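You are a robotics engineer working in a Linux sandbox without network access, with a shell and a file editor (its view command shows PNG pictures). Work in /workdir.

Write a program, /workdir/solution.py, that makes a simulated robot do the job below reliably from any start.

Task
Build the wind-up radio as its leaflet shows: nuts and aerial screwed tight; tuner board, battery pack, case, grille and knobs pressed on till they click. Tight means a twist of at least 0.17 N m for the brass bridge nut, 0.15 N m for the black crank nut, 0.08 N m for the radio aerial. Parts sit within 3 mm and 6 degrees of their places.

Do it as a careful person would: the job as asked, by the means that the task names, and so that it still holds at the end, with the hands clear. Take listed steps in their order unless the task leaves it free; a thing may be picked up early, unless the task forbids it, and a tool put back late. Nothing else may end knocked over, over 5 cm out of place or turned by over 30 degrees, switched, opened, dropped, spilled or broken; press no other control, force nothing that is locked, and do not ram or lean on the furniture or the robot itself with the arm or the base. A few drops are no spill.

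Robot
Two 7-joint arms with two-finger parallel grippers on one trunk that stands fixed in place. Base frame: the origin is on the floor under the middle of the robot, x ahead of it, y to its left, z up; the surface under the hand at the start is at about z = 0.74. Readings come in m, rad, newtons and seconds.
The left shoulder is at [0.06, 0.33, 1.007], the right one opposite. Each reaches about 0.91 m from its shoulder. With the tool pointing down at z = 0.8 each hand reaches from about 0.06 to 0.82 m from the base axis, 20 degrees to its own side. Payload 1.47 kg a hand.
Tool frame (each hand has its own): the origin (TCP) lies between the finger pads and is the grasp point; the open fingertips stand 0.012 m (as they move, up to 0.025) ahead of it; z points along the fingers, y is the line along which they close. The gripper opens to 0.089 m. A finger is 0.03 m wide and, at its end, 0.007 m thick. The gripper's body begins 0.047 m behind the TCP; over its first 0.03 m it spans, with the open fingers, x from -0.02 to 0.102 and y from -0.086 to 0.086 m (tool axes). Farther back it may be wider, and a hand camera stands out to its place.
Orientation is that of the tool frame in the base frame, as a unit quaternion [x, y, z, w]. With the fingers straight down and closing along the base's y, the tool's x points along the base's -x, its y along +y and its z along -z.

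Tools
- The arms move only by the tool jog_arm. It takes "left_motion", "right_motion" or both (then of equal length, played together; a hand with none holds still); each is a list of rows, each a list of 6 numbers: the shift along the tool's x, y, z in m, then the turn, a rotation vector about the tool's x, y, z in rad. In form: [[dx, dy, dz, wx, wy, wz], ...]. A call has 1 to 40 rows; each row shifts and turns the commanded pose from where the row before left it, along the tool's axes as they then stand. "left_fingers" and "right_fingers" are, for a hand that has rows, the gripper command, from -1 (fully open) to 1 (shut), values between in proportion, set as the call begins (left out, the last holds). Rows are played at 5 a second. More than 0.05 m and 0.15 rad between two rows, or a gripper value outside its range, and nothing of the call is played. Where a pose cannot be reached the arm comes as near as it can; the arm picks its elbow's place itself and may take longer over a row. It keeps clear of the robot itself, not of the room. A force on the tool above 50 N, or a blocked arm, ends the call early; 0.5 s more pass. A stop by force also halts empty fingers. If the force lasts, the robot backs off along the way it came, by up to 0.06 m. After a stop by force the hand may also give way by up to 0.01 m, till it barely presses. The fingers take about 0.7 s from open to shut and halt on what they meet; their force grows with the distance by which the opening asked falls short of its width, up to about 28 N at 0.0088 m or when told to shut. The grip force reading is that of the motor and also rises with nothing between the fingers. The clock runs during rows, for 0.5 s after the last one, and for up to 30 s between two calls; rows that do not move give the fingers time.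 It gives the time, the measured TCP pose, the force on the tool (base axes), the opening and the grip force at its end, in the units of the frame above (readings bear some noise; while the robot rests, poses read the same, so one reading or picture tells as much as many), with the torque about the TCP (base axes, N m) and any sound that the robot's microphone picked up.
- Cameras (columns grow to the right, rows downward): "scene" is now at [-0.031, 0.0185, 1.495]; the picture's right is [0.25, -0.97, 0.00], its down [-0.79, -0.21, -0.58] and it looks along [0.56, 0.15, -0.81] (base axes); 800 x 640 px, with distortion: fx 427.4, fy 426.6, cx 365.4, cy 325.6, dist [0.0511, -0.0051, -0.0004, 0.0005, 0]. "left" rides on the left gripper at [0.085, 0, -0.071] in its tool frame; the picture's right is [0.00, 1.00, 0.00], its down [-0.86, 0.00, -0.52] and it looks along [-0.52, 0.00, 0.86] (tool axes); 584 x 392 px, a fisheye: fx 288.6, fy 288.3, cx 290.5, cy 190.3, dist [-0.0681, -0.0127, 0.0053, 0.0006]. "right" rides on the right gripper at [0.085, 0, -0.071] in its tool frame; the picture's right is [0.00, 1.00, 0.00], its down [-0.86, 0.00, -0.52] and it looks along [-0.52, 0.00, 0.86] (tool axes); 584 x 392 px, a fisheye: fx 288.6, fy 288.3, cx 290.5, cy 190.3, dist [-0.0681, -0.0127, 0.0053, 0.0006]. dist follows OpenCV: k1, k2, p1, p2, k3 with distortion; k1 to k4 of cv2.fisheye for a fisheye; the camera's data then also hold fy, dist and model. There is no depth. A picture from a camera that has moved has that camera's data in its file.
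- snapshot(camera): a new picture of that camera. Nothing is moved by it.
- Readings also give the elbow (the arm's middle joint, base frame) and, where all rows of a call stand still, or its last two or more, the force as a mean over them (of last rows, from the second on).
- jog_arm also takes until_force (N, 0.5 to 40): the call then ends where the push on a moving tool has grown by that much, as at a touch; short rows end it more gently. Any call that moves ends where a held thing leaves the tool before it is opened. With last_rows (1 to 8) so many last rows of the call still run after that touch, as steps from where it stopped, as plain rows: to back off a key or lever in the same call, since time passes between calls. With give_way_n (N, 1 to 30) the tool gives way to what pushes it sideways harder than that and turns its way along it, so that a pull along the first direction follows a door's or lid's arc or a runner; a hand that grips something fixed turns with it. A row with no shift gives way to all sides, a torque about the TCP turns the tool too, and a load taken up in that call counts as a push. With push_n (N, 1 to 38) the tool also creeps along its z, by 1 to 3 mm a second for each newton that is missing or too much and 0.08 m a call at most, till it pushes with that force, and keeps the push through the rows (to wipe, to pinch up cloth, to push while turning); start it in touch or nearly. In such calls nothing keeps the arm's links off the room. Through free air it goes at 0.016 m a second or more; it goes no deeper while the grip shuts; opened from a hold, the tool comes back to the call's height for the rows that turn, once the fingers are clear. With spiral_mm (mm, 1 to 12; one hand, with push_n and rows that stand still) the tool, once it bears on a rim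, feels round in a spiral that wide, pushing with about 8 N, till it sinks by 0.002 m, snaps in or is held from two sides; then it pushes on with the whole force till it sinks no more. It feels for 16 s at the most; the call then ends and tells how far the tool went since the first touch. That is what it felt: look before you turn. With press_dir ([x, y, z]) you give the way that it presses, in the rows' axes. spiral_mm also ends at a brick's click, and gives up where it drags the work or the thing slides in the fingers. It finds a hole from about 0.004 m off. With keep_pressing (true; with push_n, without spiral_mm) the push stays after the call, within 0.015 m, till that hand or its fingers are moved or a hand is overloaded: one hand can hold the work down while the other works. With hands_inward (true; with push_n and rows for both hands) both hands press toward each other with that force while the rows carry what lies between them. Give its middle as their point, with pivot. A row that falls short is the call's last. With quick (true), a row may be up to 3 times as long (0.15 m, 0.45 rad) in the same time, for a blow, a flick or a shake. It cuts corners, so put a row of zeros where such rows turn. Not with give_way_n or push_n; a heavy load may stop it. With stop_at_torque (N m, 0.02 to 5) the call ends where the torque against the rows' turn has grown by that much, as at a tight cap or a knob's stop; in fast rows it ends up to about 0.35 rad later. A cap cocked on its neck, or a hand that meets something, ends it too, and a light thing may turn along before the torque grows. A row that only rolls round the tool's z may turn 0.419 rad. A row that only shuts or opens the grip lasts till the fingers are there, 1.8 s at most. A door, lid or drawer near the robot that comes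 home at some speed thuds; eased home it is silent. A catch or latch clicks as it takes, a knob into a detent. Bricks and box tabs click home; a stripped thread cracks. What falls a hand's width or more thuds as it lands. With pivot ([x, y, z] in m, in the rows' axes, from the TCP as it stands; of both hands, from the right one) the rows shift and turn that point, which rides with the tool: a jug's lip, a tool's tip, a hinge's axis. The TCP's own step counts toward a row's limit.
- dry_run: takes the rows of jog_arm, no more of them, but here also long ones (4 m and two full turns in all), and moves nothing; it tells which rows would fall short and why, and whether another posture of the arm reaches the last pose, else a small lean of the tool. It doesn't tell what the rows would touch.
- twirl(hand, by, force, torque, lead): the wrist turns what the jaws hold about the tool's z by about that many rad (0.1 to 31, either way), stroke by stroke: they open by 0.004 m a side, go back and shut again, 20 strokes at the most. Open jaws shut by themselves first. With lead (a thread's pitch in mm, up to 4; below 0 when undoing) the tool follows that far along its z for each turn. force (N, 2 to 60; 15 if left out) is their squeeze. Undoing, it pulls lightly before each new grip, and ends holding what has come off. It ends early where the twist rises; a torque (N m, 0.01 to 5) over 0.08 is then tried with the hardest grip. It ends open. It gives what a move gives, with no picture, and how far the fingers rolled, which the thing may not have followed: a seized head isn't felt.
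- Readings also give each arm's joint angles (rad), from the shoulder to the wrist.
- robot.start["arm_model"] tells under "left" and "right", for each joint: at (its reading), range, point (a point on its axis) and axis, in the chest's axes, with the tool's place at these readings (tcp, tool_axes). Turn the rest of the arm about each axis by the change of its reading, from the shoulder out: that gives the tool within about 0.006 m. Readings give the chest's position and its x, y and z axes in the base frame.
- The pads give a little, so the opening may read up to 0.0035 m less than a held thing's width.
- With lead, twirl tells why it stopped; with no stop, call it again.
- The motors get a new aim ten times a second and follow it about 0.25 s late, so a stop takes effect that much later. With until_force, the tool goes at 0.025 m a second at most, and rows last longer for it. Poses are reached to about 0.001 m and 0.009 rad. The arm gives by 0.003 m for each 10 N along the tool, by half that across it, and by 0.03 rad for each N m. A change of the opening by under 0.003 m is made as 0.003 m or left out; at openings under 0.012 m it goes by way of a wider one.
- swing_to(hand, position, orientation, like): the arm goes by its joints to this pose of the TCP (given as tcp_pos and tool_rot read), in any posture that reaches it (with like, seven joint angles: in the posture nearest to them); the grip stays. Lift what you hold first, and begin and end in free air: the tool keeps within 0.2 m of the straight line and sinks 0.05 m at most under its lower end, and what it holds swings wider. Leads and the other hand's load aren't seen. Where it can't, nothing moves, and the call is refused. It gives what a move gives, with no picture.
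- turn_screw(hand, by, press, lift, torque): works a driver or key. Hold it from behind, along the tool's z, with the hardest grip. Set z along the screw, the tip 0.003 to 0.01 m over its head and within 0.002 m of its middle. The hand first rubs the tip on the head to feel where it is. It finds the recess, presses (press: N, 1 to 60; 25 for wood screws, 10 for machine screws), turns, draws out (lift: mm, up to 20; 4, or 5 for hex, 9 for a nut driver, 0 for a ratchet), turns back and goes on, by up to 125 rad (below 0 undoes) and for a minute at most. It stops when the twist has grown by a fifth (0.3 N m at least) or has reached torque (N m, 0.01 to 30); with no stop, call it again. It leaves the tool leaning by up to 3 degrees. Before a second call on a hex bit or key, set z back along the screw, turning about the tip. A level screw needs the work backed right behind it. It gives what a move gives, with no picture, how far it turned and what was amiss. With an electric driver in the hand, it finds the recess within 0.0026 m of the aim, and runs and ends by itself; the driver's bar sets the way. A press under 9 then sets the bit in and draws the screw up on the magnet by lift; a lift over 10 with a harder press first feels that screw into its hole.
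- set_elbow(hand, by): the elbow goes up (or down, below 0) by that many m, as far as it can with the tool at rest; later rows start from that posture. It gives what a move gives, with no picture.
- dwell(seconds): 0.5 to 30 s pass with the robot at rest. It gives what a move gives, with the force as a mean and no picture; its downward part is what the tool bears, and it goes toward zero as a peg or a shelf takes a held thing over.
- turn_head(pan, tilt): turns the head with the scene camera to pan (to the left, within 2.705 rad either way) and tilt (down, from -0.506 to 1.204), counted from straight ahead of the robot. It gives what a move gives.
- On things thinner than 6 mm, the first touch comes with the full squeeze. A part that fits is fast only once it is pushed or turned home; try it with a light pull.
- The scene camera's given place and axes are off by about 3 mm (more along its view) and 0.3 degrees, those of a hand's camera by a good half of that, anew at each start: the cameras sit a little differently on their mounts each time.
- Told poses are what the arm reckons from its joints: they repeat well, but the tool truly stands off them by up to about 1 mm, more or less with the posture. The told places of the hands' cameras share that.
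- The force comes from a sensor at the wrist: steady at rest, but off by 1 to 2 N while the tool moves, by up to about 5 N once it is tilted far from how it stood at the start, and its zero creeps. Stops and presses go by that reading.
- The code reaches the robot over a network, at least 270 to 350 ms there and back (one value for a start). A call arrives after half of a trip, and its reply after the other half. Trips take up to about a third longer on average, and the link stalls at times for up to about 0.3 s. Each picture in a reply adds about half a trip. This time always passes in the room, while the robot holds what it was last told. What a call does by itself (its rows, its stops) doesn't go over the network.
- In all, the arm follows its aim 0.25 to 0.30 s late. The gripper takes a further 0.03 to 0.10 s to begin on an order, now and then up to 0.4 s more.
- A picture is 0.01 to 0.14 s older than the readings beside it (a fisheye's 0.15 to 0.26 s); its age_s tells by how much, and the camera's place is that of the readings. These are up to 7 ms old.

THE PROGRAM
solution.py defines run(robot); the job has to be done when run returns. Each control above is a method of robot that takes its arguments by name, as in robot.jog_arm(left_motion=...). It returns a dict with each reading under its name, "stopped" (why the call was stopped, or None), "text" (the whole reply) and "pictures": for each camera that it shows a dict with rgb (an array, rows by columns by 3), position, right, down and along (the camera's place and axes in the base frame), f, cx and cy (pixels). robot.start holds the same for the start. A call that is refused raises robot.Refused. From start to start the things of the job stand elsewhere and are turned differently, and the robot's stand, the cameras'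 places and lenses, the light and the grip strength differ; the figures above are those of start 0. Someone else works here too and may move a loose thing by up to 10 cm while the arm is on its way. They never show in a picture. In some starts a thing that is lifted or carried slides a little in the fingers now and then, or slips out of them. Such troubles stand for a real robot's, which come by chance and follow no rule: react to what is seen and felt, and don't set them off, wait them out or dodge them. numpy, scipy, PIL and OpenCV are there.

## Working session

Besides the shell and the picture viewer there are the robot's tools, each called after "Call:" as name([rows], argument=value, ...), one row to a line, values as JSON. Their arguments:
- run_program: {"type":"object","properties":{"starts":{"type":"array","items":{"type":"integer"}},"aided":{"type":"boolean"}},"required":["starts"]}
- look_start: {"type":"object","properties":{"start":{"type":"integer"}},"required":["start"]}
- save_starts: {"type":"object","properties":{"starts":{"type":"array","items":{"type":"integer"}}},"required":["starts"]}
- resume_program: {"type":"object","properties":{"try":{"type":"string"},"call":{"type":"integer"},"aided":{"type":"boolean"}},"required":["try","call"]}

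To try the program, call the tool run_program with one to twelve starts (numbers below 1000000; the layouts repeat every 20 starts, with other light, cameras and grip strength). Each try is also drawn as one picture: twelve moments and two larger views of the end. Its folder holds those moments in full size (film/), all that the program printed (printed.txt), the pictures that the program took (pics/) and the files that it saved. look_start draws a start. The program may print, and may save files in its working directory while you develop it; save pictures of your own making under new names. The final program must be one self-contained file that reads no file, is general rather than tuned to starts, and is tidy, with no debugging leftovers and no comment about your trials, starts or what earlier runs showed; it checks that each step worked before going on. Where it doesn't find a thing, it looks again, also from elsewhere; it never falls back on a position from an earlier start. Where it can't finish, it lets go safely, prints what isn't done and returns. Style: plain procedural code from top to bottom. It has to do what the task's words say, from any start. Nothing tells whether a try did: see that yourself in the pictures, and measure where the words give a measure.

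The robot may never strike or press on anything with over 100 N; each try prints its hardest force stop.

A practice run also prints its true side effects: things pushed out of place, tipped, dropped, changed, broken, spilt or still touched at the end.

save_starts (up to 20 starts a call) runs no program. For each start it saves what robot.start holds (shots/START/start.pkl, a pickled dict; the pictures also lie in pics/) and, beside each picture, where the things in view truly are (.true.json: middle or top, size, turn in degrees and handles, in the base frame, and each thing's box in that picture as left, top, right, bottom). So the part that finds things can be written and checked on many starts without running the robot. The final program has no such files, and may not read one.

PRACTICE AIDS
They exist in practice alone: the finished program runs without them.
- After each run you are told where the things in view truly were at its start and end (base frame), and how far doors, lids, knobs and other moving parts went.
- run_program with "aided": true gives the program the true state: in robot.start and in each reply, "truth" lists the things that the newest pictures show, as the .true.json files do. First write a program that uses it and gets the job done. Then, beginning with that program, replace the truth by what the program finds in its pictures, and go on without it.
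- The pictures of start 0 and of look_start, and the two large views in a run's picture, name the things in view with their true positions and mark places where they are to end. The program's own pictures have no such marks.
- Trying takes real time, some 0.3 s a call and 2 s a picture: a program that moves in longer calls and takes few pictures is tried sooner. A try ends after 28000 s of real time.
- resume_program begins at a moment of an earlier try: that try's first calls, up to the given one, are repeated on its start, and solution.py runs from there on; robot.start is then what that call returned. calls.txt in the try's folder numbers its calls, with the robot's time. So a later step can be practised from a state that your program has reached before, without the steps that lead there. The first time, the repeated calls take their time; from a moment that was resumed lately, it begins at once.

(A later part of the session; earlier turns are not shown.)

```bash
cd /workdir; ls; ls w w/src; wc -l w/src/*.py; cat solution.py
```

```text
pics
runs
shots
solution.py
start0
w
w:
__pycache__
a.png
all6.sh
b.png
ba.py
ba1.pkl
build.py
cam.pkl
col.pkl
dev0.py
devrun.py
exp.py
geo.py
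gmm.py
hooks.py
hooks_fmt.py
kin.py
lab0.pkl
lab1.pkl
lab10.pkl
lab12.pkl
lab13.pkl
lab15.pkl
lab16.pkl
lab18.pkl
lab2.pkl
lab4.pkl
lab6.pkl
lab8.pkl
label.py
leaf.png
leaf.py
lib.py
m1.py
o1.txt
o2.txt
show.py
src
t1.py
t10.py
t11.py
t12.py
t13.py
t14.py
t15.py
t16.py
t17.py
t18.py
t19.py
t2.py
t20.py
t21.py
t22.py
t23.py
t24.py
t25.py
t3.py
t4.py
t5.py
t6.py
t7.py
t8.py
t9.py
train.py

w/src:
a_models.py
b_geom.py
c_fit.py
d_find.py
e_arm.py
f_plan.py
g_look.py
h_work.py
i_run.py
  122 w/src/a_models.py
  164 w/src/b_geom.py
  115 w/src/c_fit.py
  348 w/src/d_find.py
  303 w/src/e_arm.py
  220 w/src/f_plan.py
  176 w/src/g_look.py
  364 w/src/h_work.py
  116 w/src/i_run.py
 1928 total
import sys
sys.path.insert(0, '/workdir/w')
from devrun import run
```

```bash
cd /workdir/w; cat devrun.py hooks.py exp.py build.py show.py
```

```text
import os
os.environ['OMP_NUM_THREADS']=os.environ['OPENBLAS_NUM_THREADS']='1'
import sys,traceback
exec(compile(open('/workdir/w/lib.py').read(),'lib','exec'))
cv2.setNumThreads(1)
REAL=sys.stdout
D=SimpleNamespace(n=0,t=0,views=0,job=None,cpu=0,last=None)
def log(*a): print('%4d %6.1f'%(D.n,D.t),*a,flush=True)
def say(*a): log('##',*a); print(*a,file=REAL,flush=True)
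class Proxy:
    def __init__(s,r): s.r=r; s.start=r.start; s.Refused=r.Refused
    def __getattr__(s,name):
        def call(**k):
            try: r=getattr(s.r,name)(**k)
            except s.r.Refused as e: D.n+=1; log('REFUSED',name,e); raise
            D.n+=1; D.t=r.get('t',D.t); D.last=r
            h=k.get('hand') or ('left' if 'left_motion' in k else 'right' if 'right_motion' in k else None)
            ex=[l for l in r['text'].split('\n') if l.strip() and not l.startswith(('left_','right_','t:','chest','head pan')) and 'joints allow' not in l]
            ex=[l.replace("the force on the tool changed by as much as was asked; the commanded pose now lies on the row's line, as far along as the tool got",'touch') for l in ex]
            if name not in('snapshot','dwell'):
                a={x:(len(y) if 'motion' in x else np.round(y,3)) for x,y in k.items() if x not in('hand','position','orientation','like')}
                log(' .',name,h,' '.join(f'{x.replace(h+"_","") if h else x}={y}' for x,y in a.items()),*([(np.array(r[h+'_tcp_pos'])*1e3).round(1),'F',r[h+'_force'],'Tz',r[h+'_ft_torque'][2],'w%.1f'%(r[h+'_grip_width']*1e3)] if h else []),' | '.join(ex)[:400])
            return r
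        return call
def dump(job,name):
    pickle.dump((D.n,{k:v for k,v in vars(job).items() if k not in('robot',)}|{'reading':{k:v for k,v in job.reading.items() if k!='pictures'}}),open(name+'.pkl','wb')); log('saved',name)
def restore(robot,path):
    n,d=pickle.load(open(path,'rb')); job=SimpleNamespace(**d); job.robot=robot; D.n=n; return job
def wrap(name,before=None,after=None):
    f=globals()[name]
    def g(*a,**k):
        c=before(*a,**k) if before else None
        try: r=f(*a,**k)
        except Trouble as e:
            if after: after(c,e,*a,**k)
            raise
        if after: after(c,r,*a,**k)
        return r
    globals()[name]=g
def keep(view,tag,**info):
    D.views+=1; v={k:x for k,x in vars(view).items() if k in('axes','tool','eye','dist','focus','centre','width','screens')}; v['rgb']=(view.rgb*255).round().astype(np.uint8)
    os.makedirs('v',exist_ok=True); pickle.dump((v,info),open(f'v/{D.n:04d}_{tag}.pkl','wb'))
def brief(t): return '%s%s tilt%.0f c%.1f s%.2f%s'%(t.kind,(middle(t.kind,t.pose)*1e3).round(),np.degrees(tilt(t.pose)),t.colour,t.share,'' if t.sure else '?')
def diff(a,b): e=inverse(a)@b; return '%s %s'%((e[:3,3]*1e3).round(1),np.degrees(rotvec(e)).round(1))
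def lean(T): return round(np.degrees(np.arctan2(T[2,0],-T[2,2])))
def gdesc(kind,n):
    g=grips(kind); P=g.poses[n]; w=g.widths[n]; tip=carry(P,[0,0,tip_reach(w)])*1e3
    return 'w%.0f th%.0f tip%s'%(w*1e3,np.degrees(np.arctan2(P[2,0],-P[2,2])),tip.round())
exec(compile(open('/workdir/w/hooks.py').read(),'hooks','exec'))
def run(robot):
    sys.stdout=open('log.txt','w')
    try:
        exec(compile(open('/workdir/w/exp.py').read(),'exp','exec'),globals()); experiment(Proxy(robot))
    except BaseException: say(traceback.format_exc()[-900:])
    finally: log('cpu %.0f'%time.process_time()); sys.stdout=REAL
def _plan(c,r,job,t,st,*a):
    if isinstance(r,Trouble): return log('plan failed',brief(t))
    h,n,P,L=r; G=grips(t.kind).poses[n]; log('plan',brief(t),h,gdesc(t.kind,n),'pick',lean(P@G),*(['put',lean(L@G),'tilt%.0f'%np.degrees(tilt(L)),L[:2,3]] if L is not None else []),'%.0fs'%(time.process_time()-c))
wrap('plan',lambda *a:time.process_time(),_plan)
def _conf(c,r,job,t,v): log('confirm',brief(t),((middle(t.kind,t.pose)-middle(t.kind,c))*1e3).round(1)); keep(v,'pick',kind=t.kind,before=c,after=t.pose,screens=screens_near(job,t))
wrap('confirm',lambda job,t,v:t.pose,_conf)
def _load(c,r,job,v): t=job.held; log('load',t.kind,'%.2f'%t.share,((carry(t.in_hand,MIDDLES[t.kind])-carry(c,MIDDLES[t.kind]))*1e3).round(1),np.degrees(rotvec(t.in_hand@inverse(c))).round(1)); v.load=(t.kind,c,t.in_hand)
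wrap('sight_load',lambda job,v:job.held.in_hand,_load)
def _radio(c,r,job,v,*a): log('radio','%.2f'%job.chassis.share,diff(c,r) if not isinstance(r,Trouble) else r); keep(v,'radio',solids=assembly(job),before=c,after=r,load=getattr(v,'load',None))
wrap('sight_radio',lambda job,v,*a:job.chassis.pose,_radio)
def _rec(c,r,job,views,*a):
    log('recognised',*[brief(t)+';' for t in job.things[c:]],'missing',missing(job))
    for i,v in enumerate(views): keep(v,f'look{i}',things=[(t.kind,t.pose) for t in job.things],new=c)
wrap('recognise',lambda job,*a:len(job.things),_rec)
wrap('examine',lambda job,p,r:log('examine',p,r))
def experiment(robot):
    import resource
    job=new_job(robot)
    for rows in ([[0,0,.1,0,0,0]],[[0,0,0,0,0,1.0]]*7,[[-.2,0,0,0,0,0]]*4):
        r=robot.r.dry_run(left_motion=rows); log({k:v for k,v in r.items() if k!='pictures'})
    views=survey(job); find_furnishings(job,views); log(job.offsets,job.wall,*map(brief,job.things)); find_parts(job,views); del views
    for t in loose(job):
        if any(t is o for o in job.things) and not t.sure: examine(job,middle(t.kind,t.pose),.05)
    log(*[brief(t)+';' for t in job.things]); say('missing',missing(job),'unsure',[t.kind for t in loose(job) if not t.sure],'rss',resource.getrusage(0).ru_maxrss//1000)
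    dump(job,'end')
import glob
open('/workdir/solution.py','w').write(''.join(open(f).read() for f in sorted(glob.glob('/workdir/w/src/*.py'))))
from lib import *
import fnmatch
def loadv(f):
    v,info=pickle.load(open(f,'rb')); v=SimpleNamespace(**v); v.rgb=v.rgb.astype(np.float32)/255; return v,info
def draw(v,items,centre=None,half=None,size=480,gamma=.7,dots=True):
    im=(255*np.clip(v.rgb,0,1)**gamma).astype(np.uint8)
    if centre is None: x0=y0=0; z=size/im.shape[1]; W,H=size,int(im.shape[0]*z)
    else:
        c=pixels(v,centre); h=half/length(centre-v.eye)*v.focus[0]; z=size/2/h; x0,y0=c-h; W=H=size
    im=cv2.warpAffine(im,np.array([[z,0,-x0*z],[0,z,-y0*z]],float),(W,H),flags=cv2.INTER_CUBIC)
    cols=[(255,0,255),(0,255,255),(255,255,0),(0,255,0)]
    for i,(solids,pose) in enumerate(items if dots else []):
        pts,_=edges(solids,.0018,carry(inverse(pose),v.eye)); pts=carry(pose,pts)
        pts=pts[unhidden(v,pts,[*items,v.screens[0]])]
        for p in pixels(v,pts): cv2.circle(im,(int((p[0]-x0)*z*16),int((p[1]-y0)*z*16)),10,cols[i%4],-1,cv2.LINE_AA,4)
    return im
def tile(ims,cols,out):
    H=max(i.shape[0] for i in ims); W=max(i.shape[1] for i in ims); rows=-(-len(ims)//cols); S=np.zeros((rows*H,cols*W,3),np.uint8)
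    for k,i in enumerate(ims): S[k//cols*H:k//cols*H+i.shape[0],k%cols*W:k%cols*W+i.shape[1]]=i
    Image.fromarray(S).save(out)
if __name__=='__main__':
    run=sys.argv[1]; opt=dict(a.split('=') for a in sys.argv[2:] if '=' in a); ims=[]; size=int(opt.get('size',440)); half=float(opt.get('half',45))*MM; dots=opt.get('dots','1')=='1'
    for pat in [a for a in sys.argv[2:] if '=' not in a]:
        for f in sorted(glob.glob(f'/workdir/runs/{run}/v/{pat}*.pkl')):
            v,i=loadv(f); c=None
            if 'solids' in i:
                items=[(i['solids'],i['after'] if not isinstance(i['after'],Exception) else i['before'])]
                if i['load']: k,_,h=i['load']; items.append((SHAPES[k],v.tool@h)); c=carry(v.tool@h,[0,0,0.003])
            elif 'things' in i: items=[(SHAPES[k],P) for k,P in i['things'] if length(P[:2,3]-v.eye[:2])<.35]
            elif 'kind' in i: items=[(SHAPES[i['kind']],i['after'])]; c=middle(i['kind'],i['after'])
            else: items=[]
            im=draw(v,items,c if half else None,half,size,dots=dots); cv2.putText(im,os.path.basename(f)[:-4],(4,14),0,.5,(255,255,255),1); ims.append(im)
    tile(ims,int(opt.get('cols',3)),'a.png')
```

```bash
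cd /workdir/w; cat src/a_models.py src/b_geom.py src/c_fit.py
```

```text
"""Builds the wind-up radio of the leaflet.

Every part is known as a few simple solids. The hand cameras find the parts by colour and fit the solids to their
edges. A part that lies badly is laid down afresh until it can be taken the way it goes in; it is then set over its
place by sight, put in by feel, and looked at again before the next one is begun.
"""
import functools
import itertools
from types import SimpleNamespace

import cv2
import numpy as np
from scipy.spatial.transform import Rotation

MM = 0.001
TABLE = 0.74
UP = np.array([0.0, 0.0, 1.0])

# ---------------------------------------------------------------------------------------------------- the things

# How each stuff looks beside the table top, from lit to shaded, all in hundredths: a shade's share, its brightness,
# redness and blueness (see shades), and how much its brightness and its hue vary.
COLOURS = {
    "table": [(70, 12, 0, 0, 5, 1), (17, 1, 1, -1, 7, 2), (9, -14, 3, -3, 10, 2),
              (4, -38, 4, -6, 14, 2), (1, -77, 6, -14, 18, 3)],
    "room": [(10, -40, 25, 6, 14, 6), (15, -41, -17, -1, 15, 3), (22, -70, 45, -4, 15, 5),
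             (15, -71, -5, 13, 31, 3), (12, -129, 11, -6, 38, 17), (26, -199, 2, -1, 6, 4)],
    "wood": [(33, 12, 6, -10, 8, 2), (53, -3, 9, -13, 9, 2), (14, -51, 14, -21, 21, 4)],
    "paper": [(38, 40, -10, 19, 10, 2), (41, -14, -13, 10, 29, 8), (21, -81, -48, 14, 12, 7)],
    "teal": [(27, -26, -41, 17, 16, 6), (34, -42, -62, 20, 11, 4), (39, -106, -44, 2, 21, 8)],
    "blue": [(21, 17, -58, 48, 14, 6), (63, -71, -68, 63, 29, 5), (15, -99, -48, 51, 25, 8)],
    "red": [(18, -16, 59, 8, 11, 7), (19, -40, 83, 3, 11, 6), (33, -56, 104, -5, 9, 5),
            (31, -117, 109, -12, 29, 12)],
    "orange": [(28, -11, 35, -25, 7, 5), (23, -26, 46, -40, 8, 6), (20, -45, 56, -57, 14, 8),
               (29, -116, 69, -56, 21, 11)],
    "yellow": [(22, 5, 4, -49, 8, 4), (33, -4, 7, -65, 9, 5), (23, -11, 8, -87, 8, 6),
               (22, -72, 20, -89, 37, 13)],
    "lime": [(17, 3, -38, -24, 8, 7), (31, -17, -51, -44, 9, 6), (32, -33, -66, -64, 8, 6),
             (20, -102, -48, -73, 32, 14)],
    "green": [(21, -65, -35, -22, 18, 10), (21, -91, -60, -41, 12, 7), (18, -130, -27, -37, 33, 11),
              (40, -136, -62, -54, 14, 8)],
    "white": [(14, 37, -9, 16, 9, 2), (59, 20, -5, 10, 10, 2), (14, -20, -2, 3, 16, 3),
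              (13, -68, 5, -13, 22, 5)],
    "cream": [(28, 46, -10, 16, 8, 2), (45, 32, -8, 12, 9, 2), (27, -10, -4, 2, 19, 4)],
    "brass": [(9, 34, -5, -18, 12, 8), (17, -6, 6, -41, 27, 7), (23, -48, 16, -59, 26, 5),
              (26, -81, 22, -76, 23, 6), (25, -89, 28, -94, 14, 6)],
    "steel": [(17, 20, -9, 15, 29, 4), (24, -39, 4, -12, 17, 4), (26, -42, -2, 1, 37, 4),
              (11, -82, 5, -20, 33, 7), (22, -160, -3, 5, 24, 5)],
    "grey": [(42, -22, -9, 18, 35, 3), (28, -70, -6, 10, 37, 4), (30, -98, -1, -4, 46, 6)],
    "black": [(39, -100, -4, 13, 25, 3), (25, -134, -2, 5, 22, 4), (19, -167, 9, -13, 22, 7),
              (18, -184, -6, 1, 12, 7)],
    "slate": [(78, -88, -7, 15, 22, 2), (15, -126, -4, 9, 22, 3), (7, -151, 3, -3, 33, 5)],
    "hole": [(18, -54, 11, -15, 45, 6), (53, -92, -6, 13, 33, 3), (30, -162, -4, 1, 38, 7)],
}
STUFFS = list(COLOURS)


def disc(stuff, radius, z0, z1, x=0, y=0, top_radius=None):
    """An upright cylinder or cone, given in mm."""
    return [0, x * MM, y * MM, z0 * MM, z1 * MM, radius * MM, (top_radius or radius) * MM, STUFFS.index(stuff)]


def block(stuff, length, width, z0, z1, x=0, y=0):
    """A box, given in mm."""
    return [1, x * MM, y * MM, z0 * MM, z1 * MM, length * MM / 2, width * MM / 2, STUFFS.index(stuff)]


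def bore(radius, z0, z1, x=0, y=0):
    """A hole, as a plug that just shows on the faces at z0 and z1."""
    return disc("hole", radius, z0 - 0.05, z1 + 0.05, x, y)


# Each in its own frame: the origin under its middle, z up as it sits in the radio.
SHAPES = {kind: np.array(solids, np.float32) for kind, solids in {
    "chassis": [block("slate", 241, 153, 0, 11.7),
                block("slate", 230.5, 3, 11.7, 18.5, y=69.6), block("slate", 230.5, 3, 11.7, 18.5, y=-69.6),
                block("slate", 3, 136.2, 11.7, 18.5, x=113.7), block("slate", 3, 136.2, 11.7, 18.5, x=-113.7),
                disc("steel", 2.6, 11.7, 64.5, -92, 35), disc("steel", 2.6, 11.7, 111, -50, 35),
                disc("steel", 2.6, 11.7, 54.5, -15, 35), disc("steel", 2.6, 11.7, 54.5, 15, 35),
                disc("steel", 2.6, 11.7, 64.5, 74, 35),
                disc("grey", 17.4, 11.7, 21.5, 41.2, 35), bore(14.4, 11.7, 21.5, 41.2, 35),
                disc("grey", 19.9, 11.7, 21.5, -68, -35), bore(16.4, 11.7, 21.5, -68, -35),
                disc("grey", 5.3, 11.7, 23.7, -14, -46), disc("grey", 2.5, 23.7, 32.5, -14, -46),
                disc("grey", 5.3, 11.7, 23.7, 20, -23), disc("grey", 2.5, 23.7, 32.5, 20, -23),
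                disc("grey", 5.3, 11.7, 23.7, 54, -46), disc("grey", 2.5, 23.7, 32.5, 54, -46),
                block("grey", 22, 36, 11.7, 27.7, 94, -35), block("hole", 15.4, 29.4, 12, 27.75, 94, -35)],
    "case": [block("teal", 238, 150, 0, 62.7), block("black", 76, 20, 62.7, 78, 16, 16.5),
             block("paper", 71, 17, 77, 78.05, 16, 16.5),
             disc("teal", 25, 62.7, 69, -68, -35), bore(21.7, 62, 69, -68, -35), bore(8.9, 62, 62.7, -50, 35),
             bore(4.6, 62, 62.7, -3, -31), bore(4.6, 62, 62.7, 43, -31),
             disc("steel", 8, 62.7, 74, 98, 45), bore(4.8, 65, 74, 98, 45)],
    "rack": [block("wood", 270, 180, 0, 14.3), bore(16.8, 5, 14.3, 95, -18),
             disc("wood", 2.5, 14.3, 27.5, -100, -22), disc("wood", 2.5, 14.3, 27.5, -45, -22),
             disc("wood", 2.5, 14.3, 27.5, -95, 48), disc("wood", 2.5, 14.3, 27.5, -20, 48),
             disc("wood", 2.5, 14.3, 27.5, 45, 48),
             block("wood", 10, 28, 14.3, 26, -90, -72), block("wood", 10, 28, 14.3, 26, 30, -72)],
    "leaflet": [block("paper", 424, 320, 0, 3)],
    "bridge": [block("blue", 190, 26, 0, 6), bore(3.2, 0, 6, -83), bore(8.5, 0, 6, -41), bore(3.2, 0, 6, -6),
               bore(3.2, 0, 6, 24), bore(3.2, 0, 6, 83)],
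    "tuner": [block("green", 83.4, 37.6, 0, 2.9), bore(3.3, 0, 2.9, -34, -11), bore(3.3, 0, 2.9, 0, 12),
              bore(3.3, 0, 2.9, 34, -11), block("white", 19.6, 21, 2.9, 19.6, -23, 4), disc("steel", 8.4, 2.9, 17.6, 23, 4),
              disc("brass", 2.7, 19.6, 61.3, -23, 4), disc("brass", 2.7, 17.6, 61.3, 23, 4),
              block("black", 17, 7.2, 2.9, 4.5, 0, -9)],
    "battery": [block("lime", 13.6, 27.6, 0.3, 49.5), disc("steel", 2.7, 49, 49.8, y=-7), disc("steel", 2.7, 49, 49.8, y=7)],
    "red gear": [disc("red", 6.5, 0, 14.5), disc("red", 8.2, 14.5, 24), disc("red", 18.9, 24, 33), bore(3.1, 0, 33)],
    "knob": [disc("orange", 12.3, 0, 15.8), bore(3.5, 0, 10)],
    "grille": [disc("white", 28.8, 0, 12.3), bore(25.3, 0, 10)],
    "drum": [disc("grey", 25.9, 0, 12), disc("brass", 7.7, 12, 80), bore(3, 0, 80)],
    "speaker": [disc("black", 16, 0, 20), disc("steel", 12.8, 20, 41.7, top_radius=26.7), disc("steel", 27.7, 41.7, 48.3),
                disc("black", 24.5, 47, 48.35)],
    "crank": [disc("yellow", 11.8, 0, 8.6), bore(2.9, 0, 8.6), block("yellow", 45, 13, 0, 8.4, x=32.3),
              disc("black", 7.6, 8.4, 27, x=48)],
    "cream gear": [disc("cream", 8.7, 0, 15), disc("cream", 21.3, 15, 24), disc("cream", 6.3, 24, 34.2),
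                   bore(3.2, 0, 34.2)],
    "aerial": [disc("brass", 2.8, 0, 10), disc("black", 7.7, 10, 31), disc("steel", 2.7, 31, 84), disc("steel", 2, 84, 101),
               disc("steel", 2.8, 101, 105.5)],
    "dynamo": [disc("black", 12, 0, 2.6, top_radius=13.3), disc("steel", 13.3, 2.6, 21.8), disc("brass", 7.1, 21.8, 31.8)],
    "spacer": [disc("white", 7.7, 0, 35.2), bore(3.1, 0, 35.2)],
    "brass nut": [disc("brass", 6.9, 0, 3), disc("brass", 11.6, 3, 14.2), bore(3.1, 0, 14.2)],
    "black nut": [disc("black", 12.1, 0, 16), bore(3, 0, 10)],
}.items()}


# ---------------------------------------------------------------------------------------------------- geometry


def rot(vector):
    return Rotation.from_rotvec(vector).as_matrix()


def rotvec(matrix):
    return Rotation.from_matrix(matrix[:3, :3]).as_rotvec()


def frame(place=(0, 0, 0), axes=np.eye(3)):
    pose = np.eye(4)
    pose[:3, :3], pose[:3, 3] = axes, place
    return pose


def inverse(pose):
    return frame(-pose[:3, :3].T @ pose[:3, 3], pose[:3, :3].T)


def carry(pose, points):
    return np.asarray(points) @ pose[:3, :3].T + pose[:3, 3]


def shifted(pose, by):
    return frame(pose[:3, 3] + by, pose[:3, :3])


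def raised(pose, by):
    return shifted(pose, by * UP)


def turned(pose, vector, about):
    turn = rot(vector)
    return frame(turn @ (pose[:3, 3] - about) + about, turn @ pose[:3, :3])


def length(vectors):
    return np.linalg.norm(vectors, axis=-1)


def unit(vectors):
    return vectors / (length(vectors)[..., None] + 1e-12)


def tilt(pose):
    return np.arccos(np.clip(pose[2, 2], -1, 1))


def slab(start, step, low, high):
    first, second = (low - start) / step, (high - start) / step
    return np.minimum(first, second), np.maximum(first, second)


def cast(solids, starts, directions):
    """How far each ray goes until it meets a solid (inf where it doesn't), and that solid's stuff."""
    boxy, x, y, z0, z1, a, b, stuff = solids.T
    ox, oy, oz = starts[..., 0:1] - x, starts[..., 1:2] - y, starts[..., 2:3]
    dx, dy, dz = (directions[..., i:i + 1] + 1e-9 for i in range(3))
    slope = np.where(boxy, 0, (b - a) / (z1 - z0))
    radius, growth = a + slope * (oz - z0), slope * dz
    square, mixed = dx * dx + dy * dy - growth * growth + 1e-12, ox * dx + oy * dy - radius * growth
    spread = mixed * mixed - square * (ox * ox + oy * oy - radius * radius)
    root = np.sqrt(np.maximum(spread, 0))
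    enter, leave = (-mixed - root) / square, (-mixed + root) / square
    enter = np.where(spread < 0, np.inf, np.where((square < 0) & (growth < 0), -np.inf, enter))
    leave = np.where((square < 0) & (growth > 0), np.inf, leave)
    if boxy.any():
        (x_in, x_out), (y_in, y_out) = slab(ox, dx, -a, a), slab(oy, dy, -b, b)
        enter, leave = np.where(boxy, np.maximum(x_in, y_in), enter), np.where(boxy, np.minimum(x_out, y_out), leave)
    z_in, z_out = slab(oz, dz, z0, z1)
    enter, leave = np.maximum(enter, z_in), np.minimum(leave, z_out)
    distance = np.where((enter <= leave) & (leave > 0), enter, np.inf)
    return distance.min(-1), stuff[distance.argmin(-1)].astype(int)


def cast_at(solids, pose, starts, directions):
    return cast(solids, carry(inverse(pose), starts), directions @ pose[:3, :3])


def clearance(solids, points):
    """About how far each point is from the nearest solid (below 0 inside it)."""
    boxy, x, y, z0, z1, a, b, _ = solids.T
    dx, dy, z = np.abs(points[..., 0:1] - x), np.abs(points[..., 1:2] - y), points[..., 2:3]
    aside = np.where(boxy, np.maximum(dx - a, dy - b), np.hypot(dx, dy) - a - (b - a) * np.clip((z - z0) / (z1 - z0), 0, 1))
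    return np.maximum(aside, np.maximum(z0 - z, z - z1)).min(-1)


def edges(solids, step, eye=None):
    """Points along the solids' edges and the edges' directions; with an eye also the outlines of round sides."""
    points, directions = [], []

    def line(start, end):
        count = int(np.clip(length(np.subtract(end, start)) / step, 1, 40))
        points.append(start + (np.arange(count)[:, None] + 0.5) / count * np.subtract(end, start))
        directions.append(np.tile(unit(np.subtract(end, start)), (count, 1)))

    for boxy, x, y, z0, z1, a, b, _ in solids.astype(float):
        if boxy:
            corners = [(x - a, y - b), (x + a, y - b), (x + a, y + b), (x - a, y + b)]
            for here, there in zip(corners, corners[1:] + corners[:1]):
                line((*here, z0), (*there, z0))
                line((*here, z1), (*there, z1))
                line((*here, z0), (*here, z1))
            continue
        for radius, z in ((a, z0), (b, z1)):
            angle = np.linspace(0, 2 * np.pi, int(np.clip(2 * np.pi * radius / step, 8, 60)), endpoint=False)
            cos, sin, zero = np.cos(angle), np.sin(angle), 0 * angle
            points.append(np.stack([x + radius * cos, y + radius * sin, z + zero], 1))
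            directions.append(np.stack([-sin, cos, zero], 1))
        if eye is not None:
            ratio = (a + (b - a) * (eye[2] - z0) / (z1 - z0)) / np.hypot(eye[0] - x, eye[1] - y)
            for side in (-1, 1) if abs(ratio) < 1 else ():
                angle = np.arctan2(eye[1] - y, eye[0] - x) + side * np.arccos(ratio)
                cos, sin = 1.002 * np.cos(angle), 1.002 * np.sin(angle)
                line((x + a * cos, y + a * sin, z0), (x + b * cos, y + b * sin, z1))
    return np.concatenate(points), np.concatenate(directions)


HULLS = {kind: edges(solids, 4 * MM)[0] for kind, solids in SHAPES.items()}
MIDDLES = {kind: (hull.min(0) + hull.max(0)) / 2 for kind, hull in HULLS.items()}
RADII = {kind: length(hull - MIDDLES[kind]).max() for kind, hull in HULLS.items()}
ROUND = {kind for kind, solids in SHAPES.items() if not solids[:, :3].any()}


def middle(kind, pose):
    return carry(pose, MIDDLES[kind])


def bottom(kind, pose):
    return carry(pose, HULLS[kind])[:, 2].min()


def resting(kind, axes, place, floor):
    """The pose with these axes, the middle over the place and the lowest point on the floor."""
    pose = frame(-axes @ MIDDLES[kind] + [place[0], place[1], 0], axes)
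    return raised(pose, floor - bottom(kind, pose))


CAMERA = frame([0.0851, 0, -0.0712], rot([0, -0.5434, 0]) @ rot([0, 0, np.pi / 2]))


def tip_reach(width):
    """How far the fingertips stand ahead of the tool's origin at this opening."""
    return 0.025 - 0.013 * ((width - 0.012) / 0.077) ** 2


def fingers(width):
    """The two fingers as solids in the tool's frame."""
    half, tip = width / MM / 2, tip_reach(width) / MM
    return np.array([solid for side in (-1, 1) for solid in (
        block("black", 29.4, 7.8, tip - 38.5, tip - 2.1, y=side * (half + 4.1)),
        block("black", 20, 4.5, tip - 40, tip - 13, y=side * (half + 10.2)))])


def knuckles(width):
    """What lies behind the fingers, generously, as solids in the tool's frame."""
    half, tip = width / MM / 2, tip_reach(width) / MM
    return np.array([block("white", 50, 110, -80, -44)] + [solid for side in (-1, 1) for solid in (
        block("black", 31, 22, -70, tip - 38, y=side * (half + 11)),
        block("black", 24, 42, -70, tip - 50, y=side * (half + 35)))])


# ---------------------------------------------------------------------------------------------------- seeing


def pixels(view, points):
    """Where points show in a hand camera's picture."""
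    local = (points - view.eye) @ view.axes.T
    aside = np.hypot(local[..., 0], local[..., 1]) + 1e-12
    angle = np.arctan2(aside, local[..., 2])
    bent = angle * np.polyval([*view.dist[::-1], 1], angle * angle)
    return local[..., :2] * (bent / aside)[..., None] * view.focus + view.centre


def sight_lines(view, places):
    """The directions in which these places of the picture lie."""
    flat = (places - view.centre) / view.focus
    bent = angle = np.minimum(length(flat) + 1e-12, 1.1)
    for _ in range(8):
        angle = bent / np.polyval([*view.dist[::-1], 1], angle * angle)
    return np.concatenate([unit(flat) * np.sin(angle)[..., None], np.cos(angle)[..., None]], -1) @ view.axes


def in_picture(view, places):
    high, wide = view.rgb.shape[:2]
    return ((places[..., 1] > 4) & (places[..., 1] < high - 5) & (length(places - view.centre) < wide / 2 - 12))


def sample(image, places):
    places = places.astype(np.float32).reshape(len(places), -1, 2)
    return cv2.remap(image, places[..., 0], places[..., 1], cv2.INTER_LINEAR, borderMode=cv2.BORDER_REPLICATE)


def unhidden(view, points, screens, slack=0.3 * MM):
    """Which points no screen (solids and their pose) hides from the camera."""
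    distance = length(points - view.eye)
    lines = (points - view.eye) / distance[:, None]
    seen = np.ones(len(points), bool)
    for solids, pose in screens:
        seen &= cast_at(solids, pose, view.eye, lines)[0] > distance - slack
    return seen


def find_edges(view, solids, pose, screens, reach):
    """For the solids' edges in sight: the points, the normals in the picture, how far along them (px) the picture's
    own edges lie, and how clear those are (0 to 1)."""
    step = 3 * length(pose[:3, 3] - view.eye) / view.focus[0]
    points, directions = edges(solids, step, carry(inverse(pose), view.eye))
    points, directions = carry(pose, points), directions @ pose[:3, :3].T
    keep = in_picture(view, pixels(view, points))
    keep[keep] = unhidden(view, points[keep], [(solids, pose), *screens])
    points, directions = points[keep], directions[keep]
    if len(points) == 0:
        return points, points[:, :2], points[:, 0], points[:, 0]
    places = pixels(view, points)
    along = unit(pixels(view, points + 1e-4 * directions) - places)
    normals = along[:, ::-1] * [1, -1]
    offsets = np.arange(-reach - 1.5, reach + 1.6, 0.5)
    profile = sum(sample(view.rgb, (places + aside * along)[:, None] + offsets[:, None] * normals[:, None])
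                  for aside in (-1, 0, 1)) / 3
    change = length(profile[:, 4:] - profile[:, :-4])
    peak = (change[:, 1:-1] >= change[:, :-2]) & (change[:, 1:-1] > change[:, 2:])
    merit = peak * np.sqrt(change[:, 1:-1]) * np.exp(-(offsets[3:-3] / reach) ** 2)
    best, rows = merit.argmax(1) + 1, np.arange(len(points))
    before, top, after = (change[rows, best + i] for i in (-1, 0, 1))
    gap = offsets[best + 2] + np.clip(0.25 * (after - before) / (2 * top - before - after + 1e-9), -0.25, 0.25)
    return points, normals, gap, (merit.max(1) > 0) * top ** 2 / (top ** 2 + 0.06 ** 2)


def fit(solids, pose, views, spread, screens=(), axes=np.eye(3), reaches=(6, 4, 3, 2, 2)):
    """Moves the solids till their edges lie on those of the pictures.

    spread tells how far the pose may be off, along and about the given axes. Gives the pose and the share of the
    edges that were found where they should be."""
    pivot = edges(solids, 0.01)[0].mean(0)
    guess, share = pose, 0.0
    for reach in reaches:
        centre, rows, gaps, clarity = carry(pose, pivot), [], [], []
        for view in views:
            points, normals, gap, clear = find_edges(view, solids, pose, [*view.screens, *screens], reach)
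            places = pixels(view, points)
            slopes = np.stack([((pixels(view, points + 1e-5 * axis) - places) * normals).sum(1) for axis in np.eye(3)], 1)
            rows.append(np.hstack([slopes @ axes, np.cross(points - centre, slopes) @ axes]) / 1e-5 * spread)
            gaps.append(gap)
            clarity.append(clear)
        rows, gaps, clarity = np.concatenate(rows), np.concatenate(gaps), np.concatenate(clarity)
        if len(gaps) < 12:
            return pose, 0.0
        drift = np.concatenate([(centre - carry(guess, pivot)) @ axes, rotvec(pose @ inverse(guess)) @ axes]) / spread
        step = np.zeros(6)
        for _ in range(5):
            weight = min(1.0, 40 / len(gaps)) * clarity / (1 + ((gaps - rows @ step) / (reach / 4)) ** 2)
            step = np.linalg.solve(rows.T * weight @ rows + np.eye(6), rows.T * weight @ gaps - drift)
        share = np.mean(clarity * (np.abs(gaps - rows @ step) < 0.8))
        step *= spread
        pose = shifted(turned(pose, axes @ step[3:], centre), axes @ step[:3])
    return pose, share


def make_view(picture, width, offset):
    """A hand camera's picture with all that is needed to measure in it; offset corrects the camera's place."""
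    left, _, right = np.linalg.svd(np.array([picture["right"], picture["down"], picture["along"]]))
    tool = frame(picture["position"], (left @ right).T) @ inverse(CAMERA)
    return SimpleNamespace(rgb=picture["rgb"].astype(np.float32) / 255, axes=left @ right, tool=tool,
                           eye=picture["position"] + tool[:3, :3] @ offset, dist=np.array(picture["dist"]),
                           focus=np.array([picture["f"], picture["fy"]]),
                           centre=np.array([picture["cx"], picture["cy"]]) - 0.5,
                           width=width, screens=[(np.vstack([fingers(width), knuckles(width)]), tool)])


def camera_error(view):
    """How far the camera truly sits from where the view has it (tool axes), by the fingers in its picture."""
    bare = SimpleNamespace(**{**vars(view), "screens": [(knuckles(view.width), view.tool)]})
    pose, _ = fit(fingers(view.width), view.tool, [bare], np.array([3 * MM] * 3 + [1e-5] * 3),
                  reaches=(10, 8, 6, 4, 3, 2, 2))
    return (view.tool[:3, 3] - pose[:3, 3]) @ view.tool[:3, :3]
```

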